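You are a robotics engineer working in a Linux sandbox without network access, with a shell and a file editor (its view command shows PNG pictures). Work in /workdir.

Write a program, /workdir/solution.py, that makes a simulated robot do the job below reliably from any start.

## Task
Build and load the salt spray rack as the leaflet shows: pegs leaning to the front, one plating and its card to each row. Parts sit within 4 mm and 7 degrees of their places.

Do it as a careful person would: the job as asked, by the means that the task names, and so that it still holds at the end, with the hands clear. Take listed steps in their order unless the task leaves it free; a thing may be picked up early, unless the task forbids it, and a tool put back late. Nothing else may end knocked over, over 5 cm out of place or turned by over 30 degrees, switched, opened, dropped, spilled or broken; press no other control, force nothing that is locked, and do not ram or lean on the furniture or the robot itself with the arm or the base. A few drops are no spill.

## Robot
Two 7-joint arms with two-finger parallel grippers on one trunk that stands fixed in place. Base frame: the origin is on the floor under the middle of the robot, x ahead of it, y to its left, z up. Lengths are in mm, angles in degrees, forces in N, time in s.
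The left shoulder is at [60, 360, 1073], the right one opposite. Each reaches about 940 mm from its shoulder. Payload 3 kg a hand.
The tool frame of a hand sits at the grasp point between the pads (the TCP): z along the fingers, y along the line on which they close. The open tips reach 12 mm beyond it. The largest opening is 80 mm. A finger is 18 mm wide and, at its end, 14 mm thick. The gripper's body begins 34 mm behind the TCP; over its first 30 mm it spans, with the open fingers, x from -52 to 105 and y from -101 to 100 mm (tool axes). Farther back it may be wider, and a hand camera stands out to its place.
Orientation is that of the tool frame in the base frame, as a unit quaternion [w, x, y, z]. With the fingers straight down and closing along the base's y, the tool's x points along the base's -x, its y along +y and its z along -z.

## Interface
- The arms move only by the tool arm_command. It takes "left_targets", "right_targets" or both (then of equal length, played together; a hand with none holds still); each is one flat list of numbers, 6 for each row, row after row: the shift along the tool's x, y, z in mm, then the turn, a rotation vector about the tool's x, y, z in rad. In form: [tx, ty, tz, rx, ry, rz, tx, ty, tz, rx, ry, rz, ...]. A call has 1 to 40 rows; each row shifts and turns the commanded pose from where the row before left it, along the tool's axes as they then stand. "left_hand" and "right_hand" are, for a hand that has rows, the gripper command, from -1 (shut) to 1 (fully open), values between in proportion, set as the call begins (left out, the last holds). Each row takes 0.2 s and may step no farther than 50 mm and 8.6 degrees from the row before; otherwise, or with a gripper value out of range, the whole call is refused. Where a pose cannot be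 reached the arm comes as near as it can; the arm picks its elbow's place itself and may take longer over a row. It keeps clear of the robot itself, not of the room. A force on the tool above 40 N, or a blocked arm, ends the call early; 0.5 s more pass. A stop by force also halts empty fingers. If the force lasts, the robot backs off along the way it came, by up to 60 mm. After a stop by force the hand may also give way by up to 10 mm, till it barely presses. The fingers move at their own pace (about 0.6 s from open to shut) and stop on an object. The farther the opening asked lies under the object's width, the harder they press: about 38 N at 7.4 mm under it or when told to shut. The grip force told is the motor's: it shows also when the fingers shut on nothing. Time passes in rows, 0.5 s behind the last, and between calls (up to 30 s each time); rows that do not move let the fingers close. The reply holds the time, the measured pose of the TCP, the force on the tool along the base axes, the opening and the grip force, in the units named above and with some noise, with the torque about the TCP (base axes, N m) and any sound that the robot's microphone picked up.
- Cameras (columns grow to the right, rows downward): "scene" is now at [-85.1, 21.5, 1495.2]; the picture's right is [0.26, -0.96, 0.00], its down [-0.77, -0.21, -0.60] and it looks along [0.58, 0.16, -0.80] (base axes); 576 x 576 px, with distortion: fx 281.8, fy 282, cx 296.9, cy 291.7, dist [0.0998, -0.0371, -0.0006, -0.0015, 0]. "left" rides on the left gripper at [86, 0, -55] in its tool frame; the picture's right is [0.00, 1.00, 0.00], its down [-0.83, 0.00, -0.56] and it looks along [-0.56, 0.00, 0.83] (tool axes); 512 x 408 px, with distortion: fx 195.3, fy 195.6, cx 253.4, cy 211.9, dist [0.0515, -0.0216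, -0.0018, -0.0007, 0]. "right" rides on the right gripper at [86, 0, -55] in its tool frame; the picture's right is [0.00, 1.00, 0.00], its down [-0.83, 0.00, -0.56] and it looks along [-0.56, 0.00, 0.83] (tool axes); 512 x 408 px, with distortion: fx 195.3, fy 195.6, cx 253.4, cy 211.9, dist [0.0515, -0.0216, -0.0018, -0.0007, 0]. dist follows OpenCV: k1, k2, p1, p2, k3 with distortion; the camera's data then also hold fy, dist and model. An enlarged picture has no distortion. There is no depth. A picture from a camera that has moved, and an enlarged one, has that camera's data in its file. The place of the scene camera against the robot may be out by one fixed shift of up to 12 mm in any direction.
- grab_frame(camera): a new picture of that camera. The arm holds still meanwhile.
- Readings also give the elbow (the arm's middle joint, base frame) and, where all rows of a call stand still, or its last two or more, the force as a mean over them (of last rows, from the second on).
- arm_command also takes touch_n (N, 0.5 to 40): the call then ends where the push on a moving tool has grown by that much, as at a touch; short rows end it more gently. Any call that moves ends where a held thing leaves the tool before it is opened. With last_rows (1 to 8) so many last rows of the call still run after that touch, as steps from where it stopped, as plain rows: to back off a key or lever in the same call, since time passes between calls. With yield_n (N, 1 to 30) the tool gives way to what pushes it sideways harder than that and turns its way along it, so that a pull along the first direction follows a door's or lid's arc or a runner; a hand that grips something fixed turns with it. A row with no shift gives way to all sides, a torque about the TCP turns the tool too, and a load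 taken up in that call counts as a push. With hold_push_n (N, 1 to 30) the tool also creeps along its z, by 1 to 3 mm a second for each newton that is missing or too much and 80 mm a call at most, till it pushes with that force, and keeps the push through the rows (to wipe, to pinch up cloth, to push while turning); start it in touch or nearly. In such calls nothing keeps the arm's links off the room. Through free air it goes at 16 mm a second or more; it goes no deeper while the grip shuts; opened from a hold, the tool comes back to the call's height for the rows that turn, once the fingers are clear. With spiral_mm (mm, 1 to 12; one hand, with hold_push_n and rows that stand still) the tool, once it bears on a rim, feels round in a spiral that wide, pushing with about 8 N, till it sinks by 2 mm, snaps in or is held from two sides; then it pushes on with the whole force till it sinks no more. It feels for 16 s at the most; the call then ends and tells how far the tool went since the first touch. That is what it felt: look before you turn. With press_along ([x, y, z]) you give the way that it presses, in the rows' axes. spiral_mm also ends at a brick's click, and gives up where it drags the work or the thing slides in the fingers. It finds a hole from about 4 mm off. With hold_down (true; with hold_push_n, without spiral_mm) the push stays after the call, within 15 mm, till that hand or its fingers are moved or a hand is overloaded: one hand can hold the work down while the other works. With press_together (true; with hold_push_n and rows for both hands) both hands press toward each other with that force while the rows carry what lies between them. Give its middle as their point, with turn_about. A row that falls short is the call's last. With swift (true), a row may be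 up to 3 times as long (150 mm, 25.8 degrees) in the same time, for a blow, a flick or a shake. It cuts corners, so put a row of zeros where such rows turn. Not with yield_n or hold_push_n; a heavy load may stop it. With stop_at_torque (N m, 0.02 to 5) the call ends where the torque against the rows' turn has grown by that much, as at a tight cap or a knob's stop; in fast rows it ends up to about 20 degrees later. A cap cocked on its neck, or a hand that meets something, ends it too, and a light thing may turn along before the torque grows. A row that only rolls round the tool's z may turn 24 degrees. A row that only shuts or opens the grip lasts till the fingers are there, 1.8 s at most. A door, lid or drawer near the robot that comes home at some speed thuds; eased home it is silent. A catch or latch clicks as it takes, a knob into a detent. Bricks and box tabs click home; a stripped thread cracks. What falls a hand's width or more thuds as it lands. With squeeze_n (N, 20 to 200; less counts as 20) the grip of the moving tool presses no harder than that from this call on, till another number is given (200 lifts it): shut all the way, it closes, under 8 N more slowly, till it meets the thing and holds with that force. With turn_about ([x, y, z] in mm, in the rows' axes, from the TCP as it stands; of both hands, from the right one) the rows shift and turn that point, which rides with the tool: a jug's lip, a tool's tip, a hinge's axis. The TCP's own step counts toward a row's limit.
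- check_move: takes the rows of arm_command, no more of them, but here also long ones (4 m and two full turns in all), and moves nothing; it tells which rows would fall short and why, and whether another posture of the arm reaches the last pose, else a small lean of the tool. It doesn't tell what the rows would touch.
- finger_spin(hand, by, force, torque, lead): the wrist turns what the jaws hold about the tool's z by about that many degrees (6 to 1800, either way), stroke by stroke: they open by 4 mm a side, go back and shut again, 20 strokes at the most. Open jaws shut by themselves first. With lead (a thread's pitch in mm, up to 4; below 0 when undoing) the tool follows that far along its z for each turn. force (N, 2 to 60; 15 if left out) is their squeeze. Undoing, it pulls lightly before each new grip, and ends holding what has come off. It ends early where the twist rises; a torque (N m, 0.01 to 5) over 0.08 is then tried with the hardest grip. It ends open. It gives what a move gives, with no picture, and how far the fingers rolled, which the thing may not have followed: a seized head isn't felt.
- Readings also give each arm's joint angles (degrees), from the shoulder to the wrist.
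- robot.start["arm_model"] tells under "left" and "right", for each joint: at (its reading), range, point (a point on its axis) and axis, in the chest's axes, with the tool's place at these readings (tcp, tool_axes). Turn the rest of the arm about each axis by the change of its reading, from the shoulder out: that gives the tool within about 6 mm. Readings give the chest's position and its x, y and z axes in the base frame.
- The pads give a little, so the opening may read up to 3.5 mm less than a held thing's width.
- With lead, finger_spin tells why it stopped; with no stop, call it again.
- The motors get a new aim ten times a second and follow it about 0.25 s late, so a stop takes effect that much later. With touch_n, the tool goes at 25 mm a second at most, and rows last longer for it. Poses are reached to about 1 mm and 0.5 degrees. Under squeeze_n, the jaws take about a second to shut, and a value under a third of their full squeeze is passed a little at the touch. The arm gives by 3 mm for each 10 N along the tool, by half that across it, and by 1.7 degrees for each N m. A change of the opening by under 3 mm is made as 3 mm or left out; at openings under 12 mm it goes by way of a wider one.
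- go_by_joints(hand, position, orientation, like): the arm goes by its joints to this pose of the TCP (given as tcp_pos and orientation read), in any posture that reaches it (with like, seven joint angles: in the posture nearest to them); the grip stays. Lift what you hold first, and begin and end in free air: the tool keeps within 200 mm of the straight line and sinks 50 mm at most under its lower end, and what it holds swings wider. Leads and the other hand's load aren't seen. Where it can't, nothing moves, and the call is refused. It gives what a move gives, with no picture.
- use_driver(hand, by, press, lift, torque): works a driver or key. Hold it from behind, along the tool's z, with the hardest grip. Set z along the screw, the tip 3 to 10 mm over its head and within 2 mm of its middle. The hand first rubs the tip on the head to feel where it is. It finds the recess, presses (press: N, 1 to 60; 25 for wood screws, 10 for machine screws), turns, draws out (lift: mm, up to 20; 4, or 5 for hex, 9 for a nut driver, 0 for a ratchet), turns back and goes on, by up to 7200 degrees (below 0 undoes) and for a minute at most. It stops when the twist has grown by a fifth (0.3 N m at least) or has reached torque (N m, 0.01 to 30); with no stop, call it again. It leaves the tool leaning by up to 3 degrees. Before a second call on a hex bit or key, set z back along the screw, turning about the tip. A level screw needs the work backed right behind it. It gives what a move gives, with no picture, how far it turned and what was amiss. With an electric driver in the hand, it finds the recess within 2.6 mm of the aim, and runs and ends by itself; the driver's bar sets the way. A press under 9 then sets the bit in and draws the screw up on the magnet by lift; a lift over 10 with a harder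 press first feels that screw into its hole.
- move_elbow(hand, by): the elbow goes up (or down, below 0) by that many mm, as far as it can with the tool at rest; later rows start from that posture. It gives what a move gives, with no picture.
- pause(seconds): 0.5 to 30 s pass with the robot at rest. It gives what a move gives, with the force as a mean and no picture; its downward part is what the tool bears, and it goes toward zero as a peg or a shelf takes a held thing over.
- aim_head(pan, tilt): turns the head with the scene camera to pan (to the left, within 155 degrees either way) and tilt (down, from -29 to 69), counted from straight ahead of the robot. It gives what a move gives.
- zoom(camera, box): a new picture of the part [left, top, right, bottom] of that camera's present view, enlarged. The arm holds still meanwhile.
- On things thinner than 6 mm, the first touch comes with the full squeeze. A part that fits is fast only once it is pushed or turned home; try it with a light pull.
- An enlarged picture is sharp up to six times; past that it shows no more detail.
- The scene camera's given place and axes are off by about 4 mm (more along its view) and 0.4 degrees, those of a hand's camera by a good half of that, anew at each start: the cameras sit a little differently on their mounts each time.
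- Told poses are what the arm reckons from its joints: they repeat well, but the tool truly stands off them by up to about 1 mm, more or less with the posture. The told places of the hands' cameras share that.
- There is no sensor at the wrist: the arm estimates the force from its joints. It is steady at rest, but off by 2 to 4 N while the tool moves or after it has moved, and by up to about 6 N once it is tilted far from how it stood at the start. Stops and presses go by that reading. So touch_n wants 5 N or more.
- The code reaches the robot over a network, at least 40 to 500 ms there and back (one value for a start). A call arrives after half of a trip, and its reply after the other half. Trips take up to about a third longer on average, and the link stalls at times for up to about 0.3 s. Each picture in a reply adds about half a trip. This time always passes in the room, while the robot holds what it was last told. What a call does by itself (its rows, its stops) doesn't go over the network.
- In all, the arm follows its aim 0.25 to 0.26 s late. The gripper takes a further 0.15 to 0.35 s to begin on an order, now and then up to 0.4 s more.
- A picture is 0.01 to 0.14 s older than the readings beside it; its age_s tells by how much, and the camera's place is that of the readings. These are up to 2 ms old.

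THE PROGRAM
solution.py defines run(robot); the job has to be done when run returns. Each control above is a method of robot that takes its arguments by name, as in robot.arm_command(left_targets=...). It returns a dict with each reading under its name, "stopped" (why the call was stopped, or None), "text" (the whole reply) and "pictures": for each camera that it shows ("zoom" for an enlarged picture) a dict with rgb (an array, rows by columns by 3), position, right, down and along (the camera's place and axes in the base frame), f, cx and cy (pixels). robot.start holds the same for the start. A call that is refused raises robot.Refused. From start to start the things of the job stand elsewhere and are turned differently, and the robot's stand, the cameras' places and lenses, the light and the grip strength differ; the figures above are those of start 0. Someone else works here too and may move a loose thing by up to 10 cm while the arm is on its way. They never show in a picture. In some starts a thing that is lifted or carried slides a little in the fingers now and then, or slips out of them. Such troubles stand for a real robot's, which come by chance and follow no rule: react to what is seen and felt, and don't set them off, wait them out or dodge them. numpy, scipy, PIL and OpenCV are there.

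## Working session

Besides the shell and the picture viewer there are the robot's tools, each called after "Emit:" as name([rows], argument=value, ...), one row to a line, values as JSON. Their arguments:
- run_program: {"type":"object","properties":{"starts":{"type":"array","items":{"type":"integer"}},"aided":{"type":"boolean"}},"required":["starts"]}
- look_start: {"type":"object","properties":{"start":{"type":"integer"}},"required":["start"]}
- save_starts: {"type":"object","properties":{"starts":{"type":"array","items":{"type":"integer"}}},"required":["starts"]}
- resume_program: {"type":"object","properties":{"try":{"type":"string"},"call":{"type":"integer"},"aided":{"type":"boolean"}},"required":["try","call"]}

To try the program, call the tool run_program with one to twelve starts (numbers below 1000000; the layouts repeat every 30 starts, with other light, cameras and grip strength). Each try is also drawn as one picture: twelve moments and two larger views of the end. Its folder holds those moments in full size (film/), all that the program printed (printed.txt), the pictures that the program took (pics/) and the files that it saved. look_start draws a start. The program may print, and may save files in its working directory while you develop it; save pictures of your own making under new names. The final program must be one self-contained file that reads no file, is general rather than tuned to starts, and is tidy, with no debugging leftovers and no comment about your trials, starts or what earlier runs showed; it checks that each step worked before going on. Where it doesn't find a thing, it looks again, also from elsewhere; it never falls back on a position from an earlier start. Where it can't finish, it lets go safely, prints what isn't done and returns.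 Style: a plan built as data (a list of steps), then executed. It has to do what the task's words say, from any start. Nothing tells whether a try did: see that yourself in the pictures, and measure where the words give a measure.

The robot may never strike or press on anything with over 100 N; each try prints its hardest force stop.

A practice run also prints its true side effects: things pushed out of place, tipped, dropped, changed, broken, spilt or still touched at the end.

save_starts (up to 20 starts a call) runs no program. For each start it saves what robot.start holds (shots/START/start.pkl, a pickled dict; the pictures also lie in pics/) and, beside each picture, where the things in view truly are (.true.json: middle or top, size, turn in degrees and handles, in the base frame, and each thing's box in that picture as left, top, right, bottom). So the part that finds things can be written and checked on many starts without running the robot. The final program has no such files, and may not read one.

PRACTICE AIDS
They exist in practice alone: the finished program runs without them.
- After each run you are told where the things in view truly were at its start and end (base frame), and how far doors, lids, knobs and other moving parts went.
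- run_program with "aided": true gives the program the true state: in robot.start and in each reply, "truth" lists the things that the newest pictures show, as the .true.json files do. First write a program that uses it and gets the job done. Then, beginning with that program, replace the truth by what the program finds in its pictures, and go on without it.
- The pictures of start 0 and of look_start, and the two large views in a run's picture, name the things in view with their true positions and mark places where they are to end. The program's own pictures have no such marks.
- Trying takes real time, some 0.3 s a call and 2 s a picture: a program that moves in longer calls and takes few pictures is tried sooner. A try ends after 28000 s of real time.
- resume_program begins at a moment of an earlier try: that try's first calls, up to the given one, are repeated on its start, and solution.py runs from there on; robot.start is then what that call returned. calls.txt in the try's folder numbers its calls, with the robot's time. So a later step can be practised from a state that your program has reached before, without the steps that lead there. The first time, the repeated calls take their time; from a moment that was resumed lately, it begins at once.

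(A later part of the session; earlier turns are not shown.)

```bash
cd /workdir && cat src/60_job.py
```

```text
# ---------------------------------------------------------------- choosing grasps and places

def cheapest(options, extra, count):
    """The cheapest options, which begin with a cost, once a further cost that is slow to reckon has been added."""
    ranked = []
    for cost, *option in sorted(options, key=lambda o: o[0]):
        if len(ranked) >= count and cost > ranked[count - 1][0]:
            break
        ranked.append((cost + extra(*option), *option))
        ranked.sort(key=lambda o: o[0])
    return ranked[:count]


def way_out(place, tool):
    """The way in which the hand comes to a part and leaves it: upward, or along the part's axis if that is near it."""
    up = place[:3, 2] * np.sign(place[2, 2]) if abs(place[2, 2]) > 0.9 else np.array([0.0, 0.0, 1.0])
    return unit(up - (up @ tool[:3, 1]) * tool[:3, 1])


@dataclass(eq=False)
class Reach:
    """A grasp on a part at some place."""
    place: np.ndarray
    grasp: Grasp
    part: Part = None
    cramp: float = None

    def __post_init__(self):
        self.tool = self.place @ self.grasp.pose
        self.slant = (tilt(self.tool) / 25) ** 2

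    def raised(self, height):
        return pose(*height * way_out(self.place, self.tool)) @ self.tool


class Planner:
    """Weighs grasps and places by the room that they leave the hand and the reach that they ask of the arm."""
    STEEPEST, AFFORDABLE = 66.0, 45.0

    def __init__(self, bench):
        self.bench = bench
        self.mishaps = []

    def reaches(self, kind, grasp, place, part=None):
        found = [Reach(place @ symmetry, grasp, part) for symmetry in kind.symmetries]
        return [reach for reach in found if tilt(reach.tool) < self.STEEPEST]

    def cramp(self, reach, ignoring=()):
        """A cost for how little room the open hand has at the grasp and on its way there, and for mishaps with it."""
        if reach.cramp is None:
            bench, solid = self.bench, hand_solid(round(reach.grasp.width + 7))
            hands = [Body(solid, reach.tool), Body(solid, reach.raised(35))]
            room = min(12, 4 * bench.top.clearance(hands[0], 3) + 4, 4 * reach.part.clearance(hands[0], 3) + 2 if reach.part else 12)
            for thing in [*bench.shoulders, *bench.things(reach.part, *ignoring)]:
                clearance = min(hand.clearance(thing, 12) for hand in hands)
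                room = min(room, 3 * clearance + 3 if thing.solid in (TRAY, STAND, BASE) else clearance)
            failures = sum(away < 8 and turn < 12 for away, turn in (gap(reach.tool, tool) for tool in self.mishaps))
            reach.cramp = ((12 - room) / 4) ** 2 + 10 * max(0, 1 - room) + 8 * failures
        return reach.cramp

    def effort(self, arm, reach, before):
        """A cost for bringing the tool to a grasp from where it was before."""
        spins = [arm.spin_and_tilt(tool)[0] for tool in (before, reach.tool)]
        return arm.strain(reach.tool) + reach.slant + gap(before, reach.tool)[0] / 200 + abs(spins[1] - spins[0]) / 120

    def first_in_reach(self, ranked, limit):
        for cost, arm, take, *put in ranked:
            if cost < limit:
                self.bench.call_on(arm)
                if arm.can_reach([T for reach in (take, *put) for T in (reach.raised(60), reach.tool, reach.raised(60))]):
                    return arm, take, *put
        return None

    def to_seat(self, parts, goal):
        """The arm and the grasps, at one of the parts and at the goal, of the best way to put it in; None if there is none."""
        kind, options = parts[0].kind, []
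        for grasp in kind.grasps:
            takes = [take for part in parts for take in self.reaches(kind, grasp, part.pose, part)]
            puts = self.reaches(kind, grasp, goal)
            for arm in self.bench.arms:
                first, second = ([(self.effort(arm, r, arm.pose), arm.spin_and_tilt(r.tool)[0], r) for r in reaches] for reaches in (takes, puts))
                options += [(grasp.cost + a + b + abs(s - t) / 90 + np.linalg.norm(take.tool[:3, 3] - put.tool[:3, 3]) / 150, arm, take, put)
                            for (a, s, take), (b, t, put) in itertools.product(first, second)]
        return self.first_in_reach(cheapest(options, lambda arm, take, put: self.cramp(take) + self.cramp(put), 10), self.AFFORDABLE)

    def to_take(self, parts, grasps, penalty):
        """The arm and the grasp of the best way to take one of the parts, with a penalty for each grasp; None if there is none."""
        options = []
        for grasp in grasps:
            cost = grasp.cost + penalty(grasp)
            for part, arm in itertools.product(parts, self.bench.arms):
                options += [(cost + self.effort(arm, take, arm.pose), arm, take) for take in self.reaches(part.kind, grasp, part.pose, part)]
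        return self.first_in_reach(cheapest(options, lambda arm, take: self.cramp(take), 10), 2 * self.AFFORDABLE)

    def stances(self, kind, grasp):
        """The ways to set a part down from that grasp, each with a cost, best first: standing is better than lying."""
        found, hand = [], hand_solid(round(grasp.width + 7))
        for rest, lean in itertools.product(kind.rests[kind.lean is None:], {0, kind.lean or 0, -(kind.lean or 0)}):
            for reach in (Reach(rest @ symmetry, grasp) for symmetry in kind.symmetries):
                place = reach.tool @ pose(pitch=lean) @ inv(grasp.pose)
                body = Body(kind.solid, place)
                reach = Reach(pose(*-body.centre[:2], BENCH - body.corners[:, 2].min()) @ place, grasp)
                room = self.bench.top.clearance(Body(hand, pose(500) @ reach.tool), 8)
                if tilt(reach.tool) < self.STEEPEST and room > 0:
                    found.append((25 * (rest is not kind.rests[0]) + abs(lean) / 6 + reach.slant + (8 - room) / 2, reach))
        return sorted(found, key=lambda f: f[0])

    def to_bench(self, arm):
        """The grasp at the best free place for what the arm holds."""
        bench, solid = self.bench, arm.part.solid
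        stances = self.stances(arm.part.kind, Grasp(inv(arm.hold), arm.grasp.width, 0, 0)) or self.stances(arm.part.kind, arm.grasp)
        spots = box(*(np.arange(low + 30, high - 20, 30) for low, high in bench.area), (0,))
        options = []
        for spot in spots[bench.bare(spots[:, :2]) > 35]:
            cost = np.linalg.norm(spot[:2] - arm.held.centre[:2]) / 100 + np.linalg.norm(spot[:2] - bench.rack["base"].centre[:2]) / 100
            headroom = min(Body(HEADROOM, pose(*spot[:2], BENCH)).clearance(thing, 0) for thing in bench.things())
            ground = min(Body(NUT, pose(*spot[:2], BENCH)).clearance(thing, 30) for thing in bench.things())
            if ground > 5:
                options.append((cost - headroom / 4 + (30 - ground) / 4 + max(0, 80 - bench.bare(spot[:2])[0]) / 8, spot))
        reaches = [(cost, Reach(pose(*spot, yaw) @ stances[0][1].place, stances[0][1].grasp))
                   for cost, spot in sorted(options, key=lambda o: o[0])[:40] for yaw in range(0, 360, 30)]

        def crowding(_, put):
            body = Body(solid, put.place)
            room = min(bench.bare(body.corners[:, :2]).min() - 10, *(body.clearance(thing, 25) for thing in bench.things()))
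            return self.cramp(put) + (25 - room) / 3 + 100 * (room < 3)
        choice = self.first_in_reach(cheapest([(cost + self.effort(arm, put, arm.pose), arm, put) for cost, put in reaches], crowding, 10), 100)
        if choice is None:
            raise Setback("there is no free place on the bench")
        return choice[1]

    def stand_shift(self, card, group, home):
        """The small slide of the stand, first in the group, that gives one of its cards the most room; None if it has enough."""
        bench, stand = self.bench, group[0]

        def tightness(move):
            takes = [(take.grasp.cost + take.slant, take) for grasp in CARDS.grasps for take in self.reaches(CARDS, grasp, move @ card.pose)]
            return cheapest(takes, lambda take: self.cramp(take, group), 1)[0][0]

        def is_free(body):
            return all(body.clearance(thing, 6) >= 6 for thing in bench.things(*group)) and bench.bare(body.corners[:, :2]).min() > 0
        present = tightness(pose())
        if present < 5:
            return None
        moves = [(np.hypot(x, y) / 30 + abs(yaw) / 18, pose(x, y) @ home @ pose(yaw=yaw) @ inv(stand.pose))
                 for x, y, yaw in itertools.product((0, -12, -24, -35), (0, -12, -24, -35), (0, 9, 18)) if np.hypot(x, y) < 38]
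        for cost, move in cheapest([(cost, move) for cost, move in moves if is_free(stand.moved(move))], tightness, 1):
            return move if cost < present - 1 else None
        return None


# ---------------------------------------------------------------- the job

class Job:
    APPROACH, LIFT, HOVER = 65.0, 35.0, 8.0
    ATTEMPTS, ROUNDS = 7, 2
    OFF, TURNED = 3.2, 5.5

    def __init__(self, robot):
        self.bench = Bench(robot)
        self.planner = Planner(self.bench)
        self.setbacks = Setback, robot.Refused
        self.arm = self.bench.arms[0]
        self.symmetry = self.stand_home = None
        self.least, self.fumbles = 0.7, 0

    def goal(self, step):
        return self.bench.rack[step.guides[0]].pose @ step.seat

    def mishap(self, tool, what):
        self.planner.mishaps.append(tool)
        return Setback(what)

    # -- taking

    def sight(self, part, shift):
        view = self.arm.look(padded([part], 2 * shift + 4))
        if not self.bench.confirm(part, view, shift, self.least - 0.1 * part.askew):
            self.bench.loose.remove(part)
            raise Setback("the part is not where it was seen")

    def seize(self, arm, take):
        """Closes the fingers on a loose part; returns its pose in the tool's frame."""
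        self.arm, part, grasp = arm, take.part, take.grasp
        part.pose = take.place
        self.bench.travel(arm, take.raised(self.APPROACH))
        arm.grip(grasp.width + 7)
        self.sight(part, 3.0)
        take = Reach(part.pose, grasp)
        if arm.feel([take.raised(self.APPROACH - 15), take.tool]) and gap(arm.pose, take.tool)[0] > 3:
            raise self.mishap(take.tool, "the hand touched something on its way down")
        self.sight(part, 1.0)
        if gap(part.pose @ grasp.pose, arm.pose)[0] > 1.8:
            arm.feel([part.pose @ grasp.pose])
        offset = untwist(inv(part.pose @ grasp.pose) @ arm.pose)
        arm.grip(grasp.width - grasp.pinch)
        if not -3.5 < arm.opening - grasp.width < 1.2:
            arm.grip(grasp.width + 7)
            self.bench.loose.remove(part)
            raise self.mishap(take.tool, "the fingers did not close on the part")
        return inv(grasp.pose @ twist(offset * [1, 0, 1, 0, 1, 0]))

    def take(self, arm, take):
        hold = self.seize(arm, take)
        self.bench.loose.remove(take.part)
        arm.part, arm.grasp, arm.hold, self.fumbles = take.part, take.grasp, hold, 0
        arm.go([pose(*self.LIFT * way_out(take.place, arm.pose)) @ arm.pose])

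    def check_hold(self):
        """Looks whether the part has slid in the fingers, and takes the simplest slide that explains the picture."""
        arm = self.arm
        view = arm.look(padded([arm.held], 8))
        slides = (0.15, 0.15, 0.15, 0.2, 0.2, 0.2), (0.2, 0.15, 5, 0.2, 1, 0.2), (4, 0.15, 5, 0.2, 6, 0.2), (4, 1, 5, 4, 8, 8)
        fits = [fit([arm.held], [view], arm.pose, spread) for spread in slides]
        best = max(fits, key=lambda f: f.support - 0.08 * fits.index(f))
        if best.support < self.least - 0.2:
            raise Setback("the part does not lie in the fingers as it did")
        if np.linalg.norm(arm.held.moved(best.move).corners - arm.held.corners, axis=1).max() > 0.7:
            arm.hold = inv(arm.pose) @ best.move @ arm.held.pose

    def release(self, way):
        arm = self.arm
        arm.part = None
        arm.grip(arm.grasp.width + 6)
        arm.go([pose(*50 * way) @ arm.pose])

    # -- making room

    def set_down(self):
        """Lowers the held part onto a free place until it touches, lets go and looks how it lies."""
        arm = self.arm
        with contextlib.suppress(Setback):
            self.check_hold()
        put = self.planner.to_bench(arm)
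        self.bench.travel(arm, pose(z=self.LIFT) @ put.tool)
        arm.feel([pose(z=-12) @ put.tool], step=3, force=7)
        body = arm.held
        self.release(way_out(pose(), arm.pose))
        self.bench.review(body.centre, 50 + body.solid.size / 2)

    def move_aside(self, parts):
        """Takes one of the parts to a free place, and stands it up there if the hand has room for that."""
        kind, planner = parts[0].kind, self.planner
        choice = planner.to_take(parts, kind.grasps + kind.rough_grasps,
                                 lambda grasp: min((cost for cost, _ in planner.stances(kind, grasp)), default=np.inf))
        if choice is None:
            raise Setback("no grasp has room and reach")
        self.take(*choice)
        self.set_down()

    def free_card(self, card):
        """Slides the stand a little, by one of its cards, if that card has too little room for the hand."""
        bench, stand = self.bench, self.bench.fixtures.get("stand")
        cards = [part for part in bench.loose if stand and part.kind is CARDS and stand.surrounds(part.pose[:3, 3], 0) and part.pose[2, 2] > 0.98]
        if card not in cards:
            return
        group = [stand, *cards]
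        self.stand_home = stand.pose if self.stand_home is None else self.stand_home
        move = self.planner.stand_shift(card, group, self.stand_home)
        choice = None if move is None else self.planner.to_take(cards, CARDS.grasps, lambda grasp: 0)
        if choice:
            self.seize(*choice)
            arm, start = self.arm, self.arm.pose
            arm.feel([move @ start], step=3)
            for body in group:
                body.pose = level(arm.pose @ inv(start), start[:3, 3]) @ body.pose
            arm.grip(choice[1].grasp.width + 7)
            arm.go([pose(z=self.APPROACH) @ arm.pose])
            view = arm.look(padded(group, 15))
            result = fit(group, [view], pose(*start[:3, 3]), (3, 3, 1, 0.2, 0.2, 5), bench.things(*group))
            for body in group:
                body.pose = level(result.move, stand.centre) @ body.pose

    # -- putting in

    def aim(self, step, shift):
        """The seat as the hand's camera shows it."""
        bench, arm = self.bench, self.arm
        self.check_hold()
        guides = [bench.rack[name] for name in step.guides]
        goal = self.goal(step) @ self.symmetry
        view = arm.look(padded([Body(step.kind.solid, goal)], 45))
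        result = fit(guides, [view], pose(*goal[:3, 3]), (shift, shift, 1.0, 0.2, 0.2, shift / 3), [*bench.things(*guides), arm.held])
        if result.support < self.least - 0.1:
            raise Setback("the rack is not where it was seen")
        bench.shift_rack(level(result.move, goal[:3, 3]))
        return result.move @ goal

    def insert(self, step):
        bench, arm, hover = self.bench, self.arm, step.kind.depth + self.HOVER
        outward = inv(self.symmetry)[:3, 2]

        def over(seat, height):
            return seat @ pose(*height * outward) @ inv(arm.hold)
        bench.travel(arm, over(self.goal(step) @ self.symmetry, hover + 30))
        seat = self.aim(step, 2.0)
        if arm.feel([over(seat, hover + 20), over(seat, hover)]):
            raise self.mishap(over(seat, 0), "the part touched something over its seat")
        for _ in range(3):
            seat = self.aim(step, 0.8)
            arm.feel([over(seat, hover - 4), over(seat, -1.0)], step=2.5, force=12)
            if (inv(seat) @ arm.held.pose)[:3, 3] @ outward < 2.0:
                break
            arm.feel([over(seat, hover)], force=25)
        else:
            raise self.mishap(over(seat, 0), "the part does not go home")
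        bench.rack[step.name] = Part(step.kind.solid, self.goal(step) @ self.symmetry, step.colour, step.kind)
        self.release(seat[:3, :3] @ outward)

    def measure(self, arm, step, part):
        """The part as a fresh look shows it against its guides; None if it is not near its seat."""
        bench = self.bench
        guides = [bench.rack[name] for name in step.guides]
        view = arm.look(padded([part], 40))
        rack = fit(guides, [view], pose(*part.centre), (1, 1, 1, 0.2, 0.2, 0.3), [part, *bench.things(*guides)])
        seen = part.moved(rack.move)
        own = fit([seen], [view], pose(*seen.centre), (1.2, 1.2, 1.2, *[80 / part.solid.size] * 3), bench.things())
        seen = seen.moved(own.move)
        if own.support < 0.45 or view.colour_share(seen, part.colour, bench.things()) < 0.2:
            return None
        return Part(part.solid, inv(rack.move) @ seen.pose, part.colour, part.kind, askew=True)

    def verify(self, step, arm):
        """Makes sure that a step's part is home, by a second look from elsewhere if the first leaves doubt."""
        bench = self.bench
        expected = bench.rack.pop(step.name)
        places = [Body(expected.solid, self.goal(step) @ symmetry) for symmetry in step.kind.symmetries]
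        for again in (False, True):
            if again:
                bench.rack[step.name] = expected
                arm = bench.overlook(expected.centre, 30)
                del bench.rack[step.name]
            part = self.measure(arm, step, expected)
            if part:
                off, turned = np.linalg.norm(places[0].centre - part.centre), min(gap(place.pose, part.pose)[1] for place in places)
                if off < self.OFF and turned < self.TURNED:
                    bench.rack[step.name] = expected
                    print(f"{step.name}: {off:.1f} mm and {turned:.1f} degrees from its place")
                    return
        if part:
            bench.loose.append(part)
            raise Setback(f"the part sits {off:.1f} mm and {turned:.1f} degrees from its place")
        raise Setback("the part is not at its place")

    # -- the steps

    def fetch(self, step):
        """Takes up a part for the step, with a grasp that can put it in."""
        for _ in range(4):
            parts = [part for part in self.bench.loose if part.kind is step.kind and part.colour == step.colour]
            if not parts:
                raise Setback("no such part is in sight")
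            self.free_card(parts[0])
            choice = self.planner.to_seat(parts, self.goal(step))
            if choice:
                arm, take, put = choice
                self.symmetry = inv(self.goal(step)) @ put.place
                return self.take(arm, take)
            self.move_aside(parts)
        raise Setback("the part cannot be brought into a pose to be put in")

    def recover(self, step):
        """Draws the hand out of whatever went wrong and looks at what has changed there."""
        arm, bench = self.arm, self.bench
        spot = arm.pose[:3, 3]
        if bench.room(arm.bodies(arm.pose), 20) < 20:
            arm.feel([pose(z=40) @ arm.pose], step=15, force=25)
        if arm.part:
            self.fumbles += 1
            return self.set_down() if self.symmetry is None or self.fumbles > 2 else bench.find_rack()
        seated = Part(step.kind.solid, self.goal(step), step.colour, step.kind)
        if bench.missing(step.kind, step.colour) > 0 and np.linalg.norm(spot - seated.centre) < 120:
            bench.rack[step.name] = seated
            with contextlib.suppress(Setback):
                return self.verify(step, bench.overlook(seated.centre, 30))
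        bench.review(spot)
        if bench.missing(step.kind, step.colour) > 0:
            bench.take_stock()

    def see_through(self, step):
        searches = 0
        for attempt in range(self.ATTEMPTS):
            self.least = 0.7 - 0.03 * attempt
            try:
                if attempt:
                    self.recover(step)
                    searches += self.bench.missing(step.kind, step.colour) > 0
                if step.name not in self.bench.rack:
                    if not self.arm.part:
                        self.symmetry = None
                        self.fetch(step)
                    self.insert(step)
                    self.verify(step, self.arm)
                return
            except self.setbacks as setback:
                print(f"{step.name}: {setback}")
            if searches >= 2:
                break
        if self.arm.part:
            self.set_down()

    def run(self):
        bench = self.bench
        bench.survey()
        bench.take_stock()
        for step in PLAN:
            if all(name in bench.rack for name in step.guides):
                self.see_through(step)
        bench.park(*bench.arms)
        print("not done:", [step.name for step in PLAN if step.name not in bench.rack])


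def run(robot):
    Job(robot).run()
```

```bash
cd /workdir && cat src/40_arm.py src/50_bench.py
```

```text
# ---------------------------------------------------------------- the robot

class Setback(Exception):
    """Something did not go as planned; the step is taken up again."""


def camera_pose(picture):
    T = pose(*picture["position"])
    T[:3, :3] = Rotation.from_matrix(np.array([picture["right"], picture["down"], picture["along"]], float).T).as_matrix()
    return T


class Camera:
    """Takes enlarged pictures, which have no distortion."""

    def __init__(self, robot, name):
        self.robot, self.name, self.data = robot, name, robot.start["pictures"][name]
        self.white = np.array([120.0, 126.0, 129.0])

    def view(self, own_pose, points, screens=()):
        """A view that takes in all the points, as far as the camera's field allows."""
        data = self.data
        local = apply(inv(own_pose), points)
        rays = local[:, :2] / np.maximum(local[:, 2:], 0.4 * np.linalg.norm(local, axis=1, keepdims=True))
        r2 = np.minimum((rays ** 2).sum(1, keepdims=True), 2)
        size = np.array(data["rgb"].shape[1::-1], float)
        pixels = [data["cx"], data["cy"]] + data["f"] * rays * (1 + data["dist"][0] * r2 + data["dist"][1] * r2 ** 2)
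        low, high = np.clip(pixels.min(0), 0, size), np.clip(pixels.max(0), 0, size)
        half = size / 2 * np.clip(((high - low) / size).max(), 1 / 5, 1)
        middle = np.clip((low + high) / 2, half, size - half)
        reply = self.robot.zoom(camera=self.name, box=[float(v) for v in (*(middle - half), *(middle + half))])
        return View(reply["pictures"]["zoom"], own_pose, self.white, screens)


class Arm:
    """One arm with its gripper, its camera and the part that it holds."""
    OPEN = 80.0

    def __init__(self, robot, side):
        self.robot, self.side, self.reading = robot, side, robot.start
        self.sign = 1 if side == "left" else -1
        self.shoulder = np.array([60.0, 360.0 * self.sign, 1073.0])
        self.parking = pose(330, 700 * self.sign, 1130, 40 * self.sign) @ DOWN
        self.camera = Camera(robot, side)
        self.mount = inv(self.pose) @ camera_pose(self.camera.data)
        self.part = self.grasp = self.hold = None
        self.is_stuck = False

    @property
    def pose(self):
        w, x, y, z = self.reading[self.side + "_orientation"]
        T = pose(*self.reading[self.side + "_tcp_pos"])
        T[:3, :3] = Rotation.from_quat([x, y, z, w]).as_matrix()
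        return T

    @property
    def opening(self):
        return float(self.reading[self.side + "_width"])

    @property
    def held(self):
        return Body(self.part.solid, self.pose @ self.hold)

    def bodies(self, tool, opening=None):
        """The hand at that pose, and what it holds."""
        hand = Body(hand_solid(round(self.opening if opening is None else opening)), tool)
        return [hand, Body(self.part.solid, tool @ self.hold)] if self.part else [hand]

    def spin_and_tilt(self, tool):
        """The tool's turn about the vertical, counted within the wrist's range, and its tilt from straight down."""
        axis = np.cross([0, 0, -1], tool[:3, 2])
        slant = unit(axis) * np.radians(tilt(tool))
        spin = heading(twist(np.r_[0, 0, 0, -slant]) @ tool @ DOWN)
        return spin - 360 * round((spin - self.easiest_spin(tool)) / 360), slant

    def easiest_spin(self, tool):
        x, y, _ = apply(tool, (0, 0, -207)) - self.shoulder
        return np.degrees(np.arctan2(y, x)) - 45 * self.sign

    def strain(self, tool):
        """A cost that is 0 well inside the arm's range and about 20 at its limits."""
        flange = apply(tool, (0, 0, -207)) - self.shoulder
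        stretch = np.linalg.norm(flange - 88 * unit(flange - (flange @ tool[:3, 2]) * tool[:3, 2]))
        twisted = abs(self.spin_and_tilt(tool)[0] - self.easiest_spin(tool))
        return 20 * (max(0, (stretch - 630) / 80) ** 3 + max(0, (290 - stretch) / 120) ** 2 + max(0, (twisted - 110) / 50) ** 2)

    def between(self, start, end, step=40.0, turn=8.0):
        """Poses along a straight line from just after start to end, turning the way that the wrist can."""
        (spin0, tilt0), (spin1, tilt1) = self.spin_and_tilt(start), self.spin_and_tilt(end)
        if gap(start, end)[1] < 12:
            spin1 -= 360 * round((spin1 - spin0) / 360)
        angle = np.hypot(spin1 - spin0, np.degrees(np.linalg.norm(tilt1 - tilt0))) * 1.1
        count = int(max(gap(start, end)[0] / step, angle / turn)) + 1
        first, last = np.r_[start[:3, 3], tilt0, spin0], np.r_[end[:3, 3], tilt1, spin1]
        return [twist(v[:6]) @ pose(yaw=v[6]) @ DOWN for v in np.linspace(first, last, count + 1)[1:]]

    def through(self, stations, **steps):
        return [T for a, b in zip([self.pose, *stations], stations) for T in self.between(a, b, **steps)]

    def rows(self, start, poses):
        return {self.side + "_targets": [float(v) for a, b in zip([start, *poses], poses) for v in untwist(inv(a) @ b)]}

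    def can_reach(self, stations):
        reply = self.robot.check_move(**self.rows(self.pose, self.through(stations, step=300, turn=45)))
        return not any("would fall short" in key for key in reply)

    def follow(self, poses, opening=None, **options):
        """Moves through the poses; tells whether something stopped the arm on the way."""
        if opening is not None:
            options[self.side + "_hand"] = float(np.clip(opening / 40 - 1, -1, 1))
        start = self.pose
        for first in range(0, len(poses), 40):
            chunk = poses[first:first + 40]
            self.reading = self.robot.arm_command(**self.rows(start, chunk), **options)
            if self.part and ("left the tool" in (self.reading["stopped"] or "") or self.opening < self.grasp.width - 0.75 * self.grasp.pinch):
                self.part = None
                raise Setback("the part slipped out of the fingers")
            if self.reading["stopped"]:
                return True
            start = chunk[-1]
        return False

    def go(self, stations):
        """A move through free air that comes to rest at each station."""
        for _ in range(2):
            if self.follow([T for a, b in zip([self.pose, *stations], stations) for T in (*self.between(a, b), b)]):
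                raise Setback(self.reading["stopped"])
            if max(gap(self.pose, stations[-1])) < 4:
                return
            stations = stations[-1:]
        self.is_stuck = True
        raise Setback(f"the {self.side} arm fell short")

    def raise_elbow(self):
        """Rows let the elbow wander sideways; this brings it back over the line from the shoulder to the wrist."""
        sideways = unit(np.cross([0, 0, 1], apply(self.pose, (0, 0, -207)) - self.shoulder))
        if abs((self.reading[self.side + "_elbow"] - self.shoulder) @ sideways) > 60:
            self.reading = self.robot.move_elbow(hand=self.side, by=250)

    @property
    def is_wound_up(self):
        return self.is_stuck or np.abs(self.reading[self.side + "_joint angles"])[[0, 2, 4]].max() > 100

    def unwind(self):
        """Goes to the parking place by the joints, into a plain posture."""
        self.is_stuck = False
        self.follow(self.through([self.clear_of_bench]))
        x, y, z, w = Rotation.from_matrix(self.parking[:3, :3]).as_quat().tolist()
        self.reading = self.robot.go_by_joints(hand=self.side, position=self.parking[:3, 3].tolist(), orientation=[w, x, y, z],
                                               like=[-50, -22, 0, 133, 0, 69, -10])

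    @property
    def clear_of_bench(self):
        x, _, z = self.pose[:3, 3]
        return pose(min(0, 470 - x), 0, max(0, 1110 - z)) @ self.pose

    def feel(self, stations, step=5.0, force=10.0):
        """A slow move that ends at a touch; tells whether there was one."""
        return self.follow(self.through(stations, step=step, turn=2.5), touch_n=force)

    def grip(self, opening):
        if abs(self.opening - opening) > 1.5:
            self.follow([self.pose], opening)

    def look(self, points):
        return self.camera.view(self.pose @ self.mount, points, [Body(hand_solid(round(self.opening), False), self.pose)])

    def calibrate(self):
        """Finds where the camera truly sits from the edges of the hand's own pads."""
        self.follow([self.pose], PadEdges.opening)
        view = self.camera.view(self.mount, box((-12, 12), (-32, 32), (-10, 14)))
        result = fit([Body(PadEdges(), np.eye(4))], [view], self.mount, (2.5, 2.5, 2.5, 0.05, 0.05, 0.3))
        if result.support > 0.7:
            self.mount = inv(result.move) @ self.mount
        return result.support > 0.7


# ---------------------------------------------------------------- what is where

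def around(centre, radius):
    return tuple((c - radius, c + radius) for c in centre[:2])


def padded(bodies, margin):
    """Corners of boxes round the bodies, with a margin."""
    return np.vstack([apply(b.pose, box(*zip(b.solid.low - margin, b.solid.high + margin))) for b in bodies])


def level(move, about):
    """The part of a small move that keeps things flat on the bench, as it acts at a point."""
    x, y, _ = apply(move, about)
    return pose(x, y, 0, heading(move)) @ pose(*-about[:2])


def flat(T):
    return pose(*T[:2, 3], BENCH, heading(T))


class Bench:
    """The things on the bench as last seen, and the moves of the arms among them."""
    SURE, LIKELY = 0.66, 0.5
    MARGIN = 18.0
    SORTS = list(dict.fromkeys((step.kind, step.colour) for step in PLAN))

    def __init__(self, robot):
        self.arms = [Arm(robot, "left"), Arm(robot, "right")]
        self.scene = Camera(robot, "scene")
        self.scene_pose = camera_pose(self.scene.data)
        self.area = ((150, 900), (-550, 850))
        self.top = Body(TOP, pose(z=BENCH))
        self.shoulders = [Body(SHOULDER, pose(*arm.shoulder)) for arm in self.arms]
        self.fixtures, self.rack, self.loose = {}, {}, []
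        self.eyes, self.bare = [], None

    def things(self, *but):
        return [b for b in [*self.fixtures.values(), *self.rack.values(), *self.loose] if b not in but]

    def room(self, bodies, limit):
        return min(body.clearance(thing, limit) for body in bodies for thing in [self.top, *self.shoulders, *self.things()])

    # -- moving

    def travel(self, arm, target):
        """Takes the arm to the target by the shortest way that keeps clear of everything."""
        arm.raise_elbow()
        start = arm.pose
        ends = [(T[:3, 3], self.room(arm.bodies(T), self.MARGIN)) for T in (start, target)]
        bearable = max(arm.strain(start), arm.strain(target))

        def is_clear(tool, care):
            wanted = min(care * self.MARGIN, *(room + care * np.linalg.norm(tool[:3, 3] - end) / 4 for end, room in ends))
            return arm.strain(tool) < bearable + 6 / care and self.room(arm.bodies(tool), self.MARGIN) > wanted - 1.5

        def length(route):
            return sum(gap(a, b)[0] + 10 for a, b in zip([start, *route], route))
        routes = []
        for up, over, back in itertools.product((0, 15, 35, 65, 110, 170, 280), (0, 20, 50, 110, 240), (0, 60, 140)):
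            routes.append([pose(-back, 0, rise) @ T for rise, T in ((up, start), (over, target)) if rise or back] + [target])
        routes.sort(key=length)
        for care in (1.0, 0.5, 0.15):
            refusals = 0
            for route in routes:
                poses = arm.through(route, step=12, turn=5)
                if refusals < 4 and all(is_clear(T, care) for first in (3, 1, 2, 0) for T in poses[first::4]):
                    if arm.can_reach(route):
                        return arm.go(route)
                    refusals += 1
        arm.is_stuck = True
        raise Setback(f"the {arm.side} arm has no clear way")

    def park(self, *arms):
        for arm in arms:
            if not arm.is_wound_up and gap(arm.pose, arm.parking)[0] > 10:
                with contextlib.suppress(Setback):
                    self.travel(arm, arm.parking)
            if arm.is_wound_up or gap(arm.pose, arm.parking)[0] > 10:
                arm.unwind()

    def call_on(self, arm):
        self.park(*(other for other in self.arms if other is not arm or arm.is_wound_up))

    def overlook(self, point, radius, arms=None):
        """Brings a hand's camera over the point, at another place than the last few times; returns that arm."""
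        distance, options = 150 + 1.2 * radius, []
        arms = arms or [arm for arm in self.arms if arm.part] or self.arms
        for arm, yaw, pitch, slant in itertools.product(arms, range(-180, 180, 45), (0, 15), (15, 30, 45)):
            turned = pose(yaw=yaw) @ DOWN @ pose(pitch=pitch)
            eye = point - distance * apply(pose(yaw=yaw, pitch=-slant), (0, 0, -1))
            tool = pose(*eye - apply(turned, arm.mount[:3, 3])) @ turned
            stale = sum(max(0, 1 - np.linalg.norm(eye - old) / (0.55 * distance)) for old in self.eyes[-3:])
            hidden = any(fixture.hides(eye, np.array([point + (0, 0, 25)]))[0] for fixture in self.fixtures.values())
            away, turn = gap(arm.pose, tool)
            if slant + pitch <= 45:
                options.append((arm.strain(tool) + slant / 8 + turn / 90 + away / 400 + 12 * stale + 20 * hidden, arm, tool, eye))
        roomy = (option for option in sorted(options, key=lambda o: o[0]) if self.room(option[1].bodies(option[2], Arm.OPEN), 30) >= 30)
        for _, arm, tool, eye in itertools.islice(roomy, 6):
            self.call_on(arm)
            if arm.can_reach([tool]):
                self.travel(arm, tool)
                if not arm.part:
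                    arm.grip(Arm.OPEN)
                self.eyes.append(eye)
                return arm
        raise Setback("there is no room to look from above")

    # -- looking

    def scene_view(self, area, height=80):
        return self.scene.view(self.scene_pose, box(*area, (BENCH, BENCH + height)))

    def scene_sights(self):
        """The bench in strips, each with its view, while the arms are out of the way."""
        self.park(*self.arms)
        depth, (right, left) = self.area
        borders = np.linspace(right, left, 5)
        return [(self.scene_view((depth, (a - 140, b + 140))), (depth, (a - 15, b + 15))) for a, b in zip(borders, borders[1:])]

    def hand_view(self, spot, radius, arms=None):
        arm = self.overlook(spot, radius, arms)
        view = arm.look(box(*around(spot, radius), (BENCH, BENCH + 60)))
        view.screens += arm.bodies(arm.pose)[1:]
        return view

    def find_base(self, view, area, lift=1.0):
        """The base in that area, by the best of several fits: its front face and its top can pass for each other."""
        for _, base in detect([(view, area)], BASE, "grey", pose(z=BENCH), (-135, -45), lift=lift):
            guesses = [base.moved(pose(x)) for x in (0, -12, 12, -24, 24)]
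            result, base = max(((settle(guess, [view], 4, 0.8, lift=lift), guess) for guess in guesses), key=lambda f: f[0].support)
            if result.support > self.LIKELY:
                return base.moved(result.move)
        raise Setback("the base is not in sight")

    def survey(self):
        """Calibrates the cameras and finds the bench, the base and what stands behind it."""
        for arm in self.arms:
            arm.go([arm.clear_of_bench, arm.parking])
        overview = self.scene_view(self.area, 300)
        base = self.find_base(overview, self.area, lift=6)
        close = self.scene.view(self.scene_pose, padded([base], 30))
        seen = self.find_base(close, around(base.centre, 40), lift=5)
        self.scene.white = overview.white = np.median(close.rgb[close.silhouette([seen])], axis=0)
        self.rack["base"] = base = Body(BASE, flat(seen.pose))
        self.correct_scene(base.pose @ inv(seen.pose), overview)
        for arm in self.arms[::-1]:
            calibrated = arm.calibrate()
            view = self.hand_view(base.centre, 150, [arm])
            arm.camera.white = view.white = np.median(view.rgb[view.silhouette([base]) & ~view.silhouette(view.screens)], axis=0)
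            if not (calibrated or arm.calibrate()):
                raise Setback(f"the {arm.side} camera does not show the fingers")
        seen = flat(self.find_base(view, around(base.centre, 130)).pose)
        if gap(base.pose, seen)[0] < 25:
            self.correct_scene(seen @ inv(base.pose), overview)
        base.pose = seen

    def correct_scene(self, move, overview):
        """Shifts the head camera's pose, and finds the bench's edges, the wall and the leaflet with it."""
        self.scene_pose = overview.pose = move @ self.scene_pose
        overview.eye = overview.pose[:3, 3]
        xs, ys = np.arange(100, 1000, 3.0), np.arange(-600, 900, 3.0)
        green = overview.flatten(overview.likeness("bench"), xs, ys, BENCH) > 0.5
        self.area = tuple(axis[np.flatnonzero(counts > 0.2 * counts.max())[[0, -1]]] for axis, counts in ((xs, green.sum(1)), (ys, green.sum(0))))
        back = self.area[0][1]
        self.fixtures["wall"] = Body(WALL, pose(back))
        behind = ((back - 130, back), around(self.rack["base"].centre, 250)[1])
        self.find_fixture("leaflet", [(overview, behind)], LEAFLET, "paper", (-105, -75))

    def find_fixture(self, name, sights, solid, colour, yaws):
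        for quality, body in detect(sights, solid, colour, pose(z=BENCH), yaws):
            if quality > self.LIKELY:
                self.fixtures[name] = body

    def missing(self, kind, colour):
        """How many parts of that sort are neither in the rack, nor in a hand, nor seen lying about."""
        wanted = sum(step.kind is kind and step.colour == colour and step.name not in self.rack for step in PLAN)
        known = [*self.loose, *(arm.part for arm in self.arms if arm.part)]
        return wanted - sum(part.kind is kind and part.colour == colour for part in known)

    def missing_sorts(self):
        return [sort for sort in self.SORTS if self.missing(*sort) > 0]

    def take_stock(self):
        """Finds the missing parts: with the head camera, then with the hands' cameras, first where it showed likely ones."""
        sights = self.scene_sights()
        self.find_fixture("stand", sights, STAND, "wood", (-180, 0))
        self.find_fixture("tray", sights, TRAY, "white", (-90, 90))
        doubtful = []
        for kind, colour in sorted(self.missing_sorts(), key=lambda sort: -sort[0].solid.size):
            for quality, body in detect(sights, kind.solid, colour, kind.rests[0], kind.yaws, self.missing(kind, colour), self.things()):
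                if quality > (self.SURE if kind in (ENDS, BARS) else self.LIKELY):
                    self.loose.append(Part(body.solid, body.pose, colour, kind))
                else:
                    doubtful.append(body.centre)
        self.map_bare_bench(self.scene_view(self.area))
        depth, (right, left) = self.area
        sweep = [np.array([np.mean(depth), y, BENCH]) for y in np.linspace(left - 150, right + 150, 5)]
        fellows = [part.centre for part in self.loose if any(part.kind is kind for kind, _ in self.missing_sorts())]
        sweep.sort(key=lambda spot: sum(np.linalg.norm(spot - centre) for centre in fellows or [self.rack["base"].centre]))
        for spot in doubtful + sweep:
            if self.missing_sorts():
                self.review(spot, 210)

    def map_bare_bench(self, view):
        """Notes, for each place on the bench, how far it is to an edge or to a thing that is none of the known ones."""
        xs, ys = (np.arange(low, high, 5.0) for low, high in self.area)
        known = view.silhouette([thing for thing in self.things() if thing.solid is not WALL])
        bare = view.flatten(np.maximum(view.match("bench"), known), xs, ys, BENCH) > 0.5
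        distances = 5 * ndimage.distance_transform_edt(ndimage.binary_closing(bare, iterations=2))
        self.bare = RegularGridInterpolator((xs, ys), distances, bounds_error=False, fill_value=0)

    def confirm(self, part, view, shift, least):
        """Corrects a loose part's pose by a view; tells whether it is there."""
        others, turn = self.things(part), 100 * shift / part.solid.size
        result = settle(part, [view], shift, turn, others, *((shift, turn) if part.askew else (min(1.5, shift / 2), 0.3)))
        seen = part.moved(result.move)
        if result.support < least or view.colour_share(seen, part.colour, others) < 0.3:
            return False
        part.pose = seen.pose
        return True

    def review(self, spot, radius=150):
        """Looks round a spot from above, forgets the parts that are gone and finds the missing ones."""
        spot = np.r_[spot[:2], BENCH]
        views = [self.hand_view(spot, radius)]
        for part in [part for part in self.loose if np.linalg.norm(part.centre - spot) < 0.8 * radius]:
            if views[0].shows(part.corners).mean() > 0.9 and not self.confirm(part, views[0], 2.5, 0.5):
                self.loose.remove(part)
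        if self.missing_sorts():
            views.append(self.hand_view(spot, radius))
        for kind, colour in self.missing_sorts():
            for quality, part in hunt(views, around(spot, radius), kind, colour, self.missing(kind, colour), self.things()):
                if quality > self.SURE:
                    if kind is CARDS and part.pose[2, 2] < 0.9 and is_upside_down(part, max(views, key=lambda view: view.silhouette([part]).sum())):
                        part.pose = part.pose @ pose(z=40, pitch=180)
                    self.loose.append(part)

    def shift_rack(self, move):
        for body in self.rack.values():
            body.pose = move @ body.pose

    def find_rack(self):
        """Looks at the base from above and takes the rack to be where it now stands."""
        base, rack = self.rack["base"], list(self.rack.values())
        view = self.hand_view(base.centre, 210)
        result = fit(rack, [view], base.pose, (6, 6, 1, 0.2, 0.2, 2), self.things(*rack))
        if result.support < self.SURE:
            self.shift_rack(flat(self.find_base(view, around(base.centre, 130)).pose) @ inv(base.pose))
            result = fit(rack, [view], base.pose, (3, 3, 1, 0.2, 0.2, 1), self.things(*rack))
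        self.shift_rack(level(result.move, base.centre))
```

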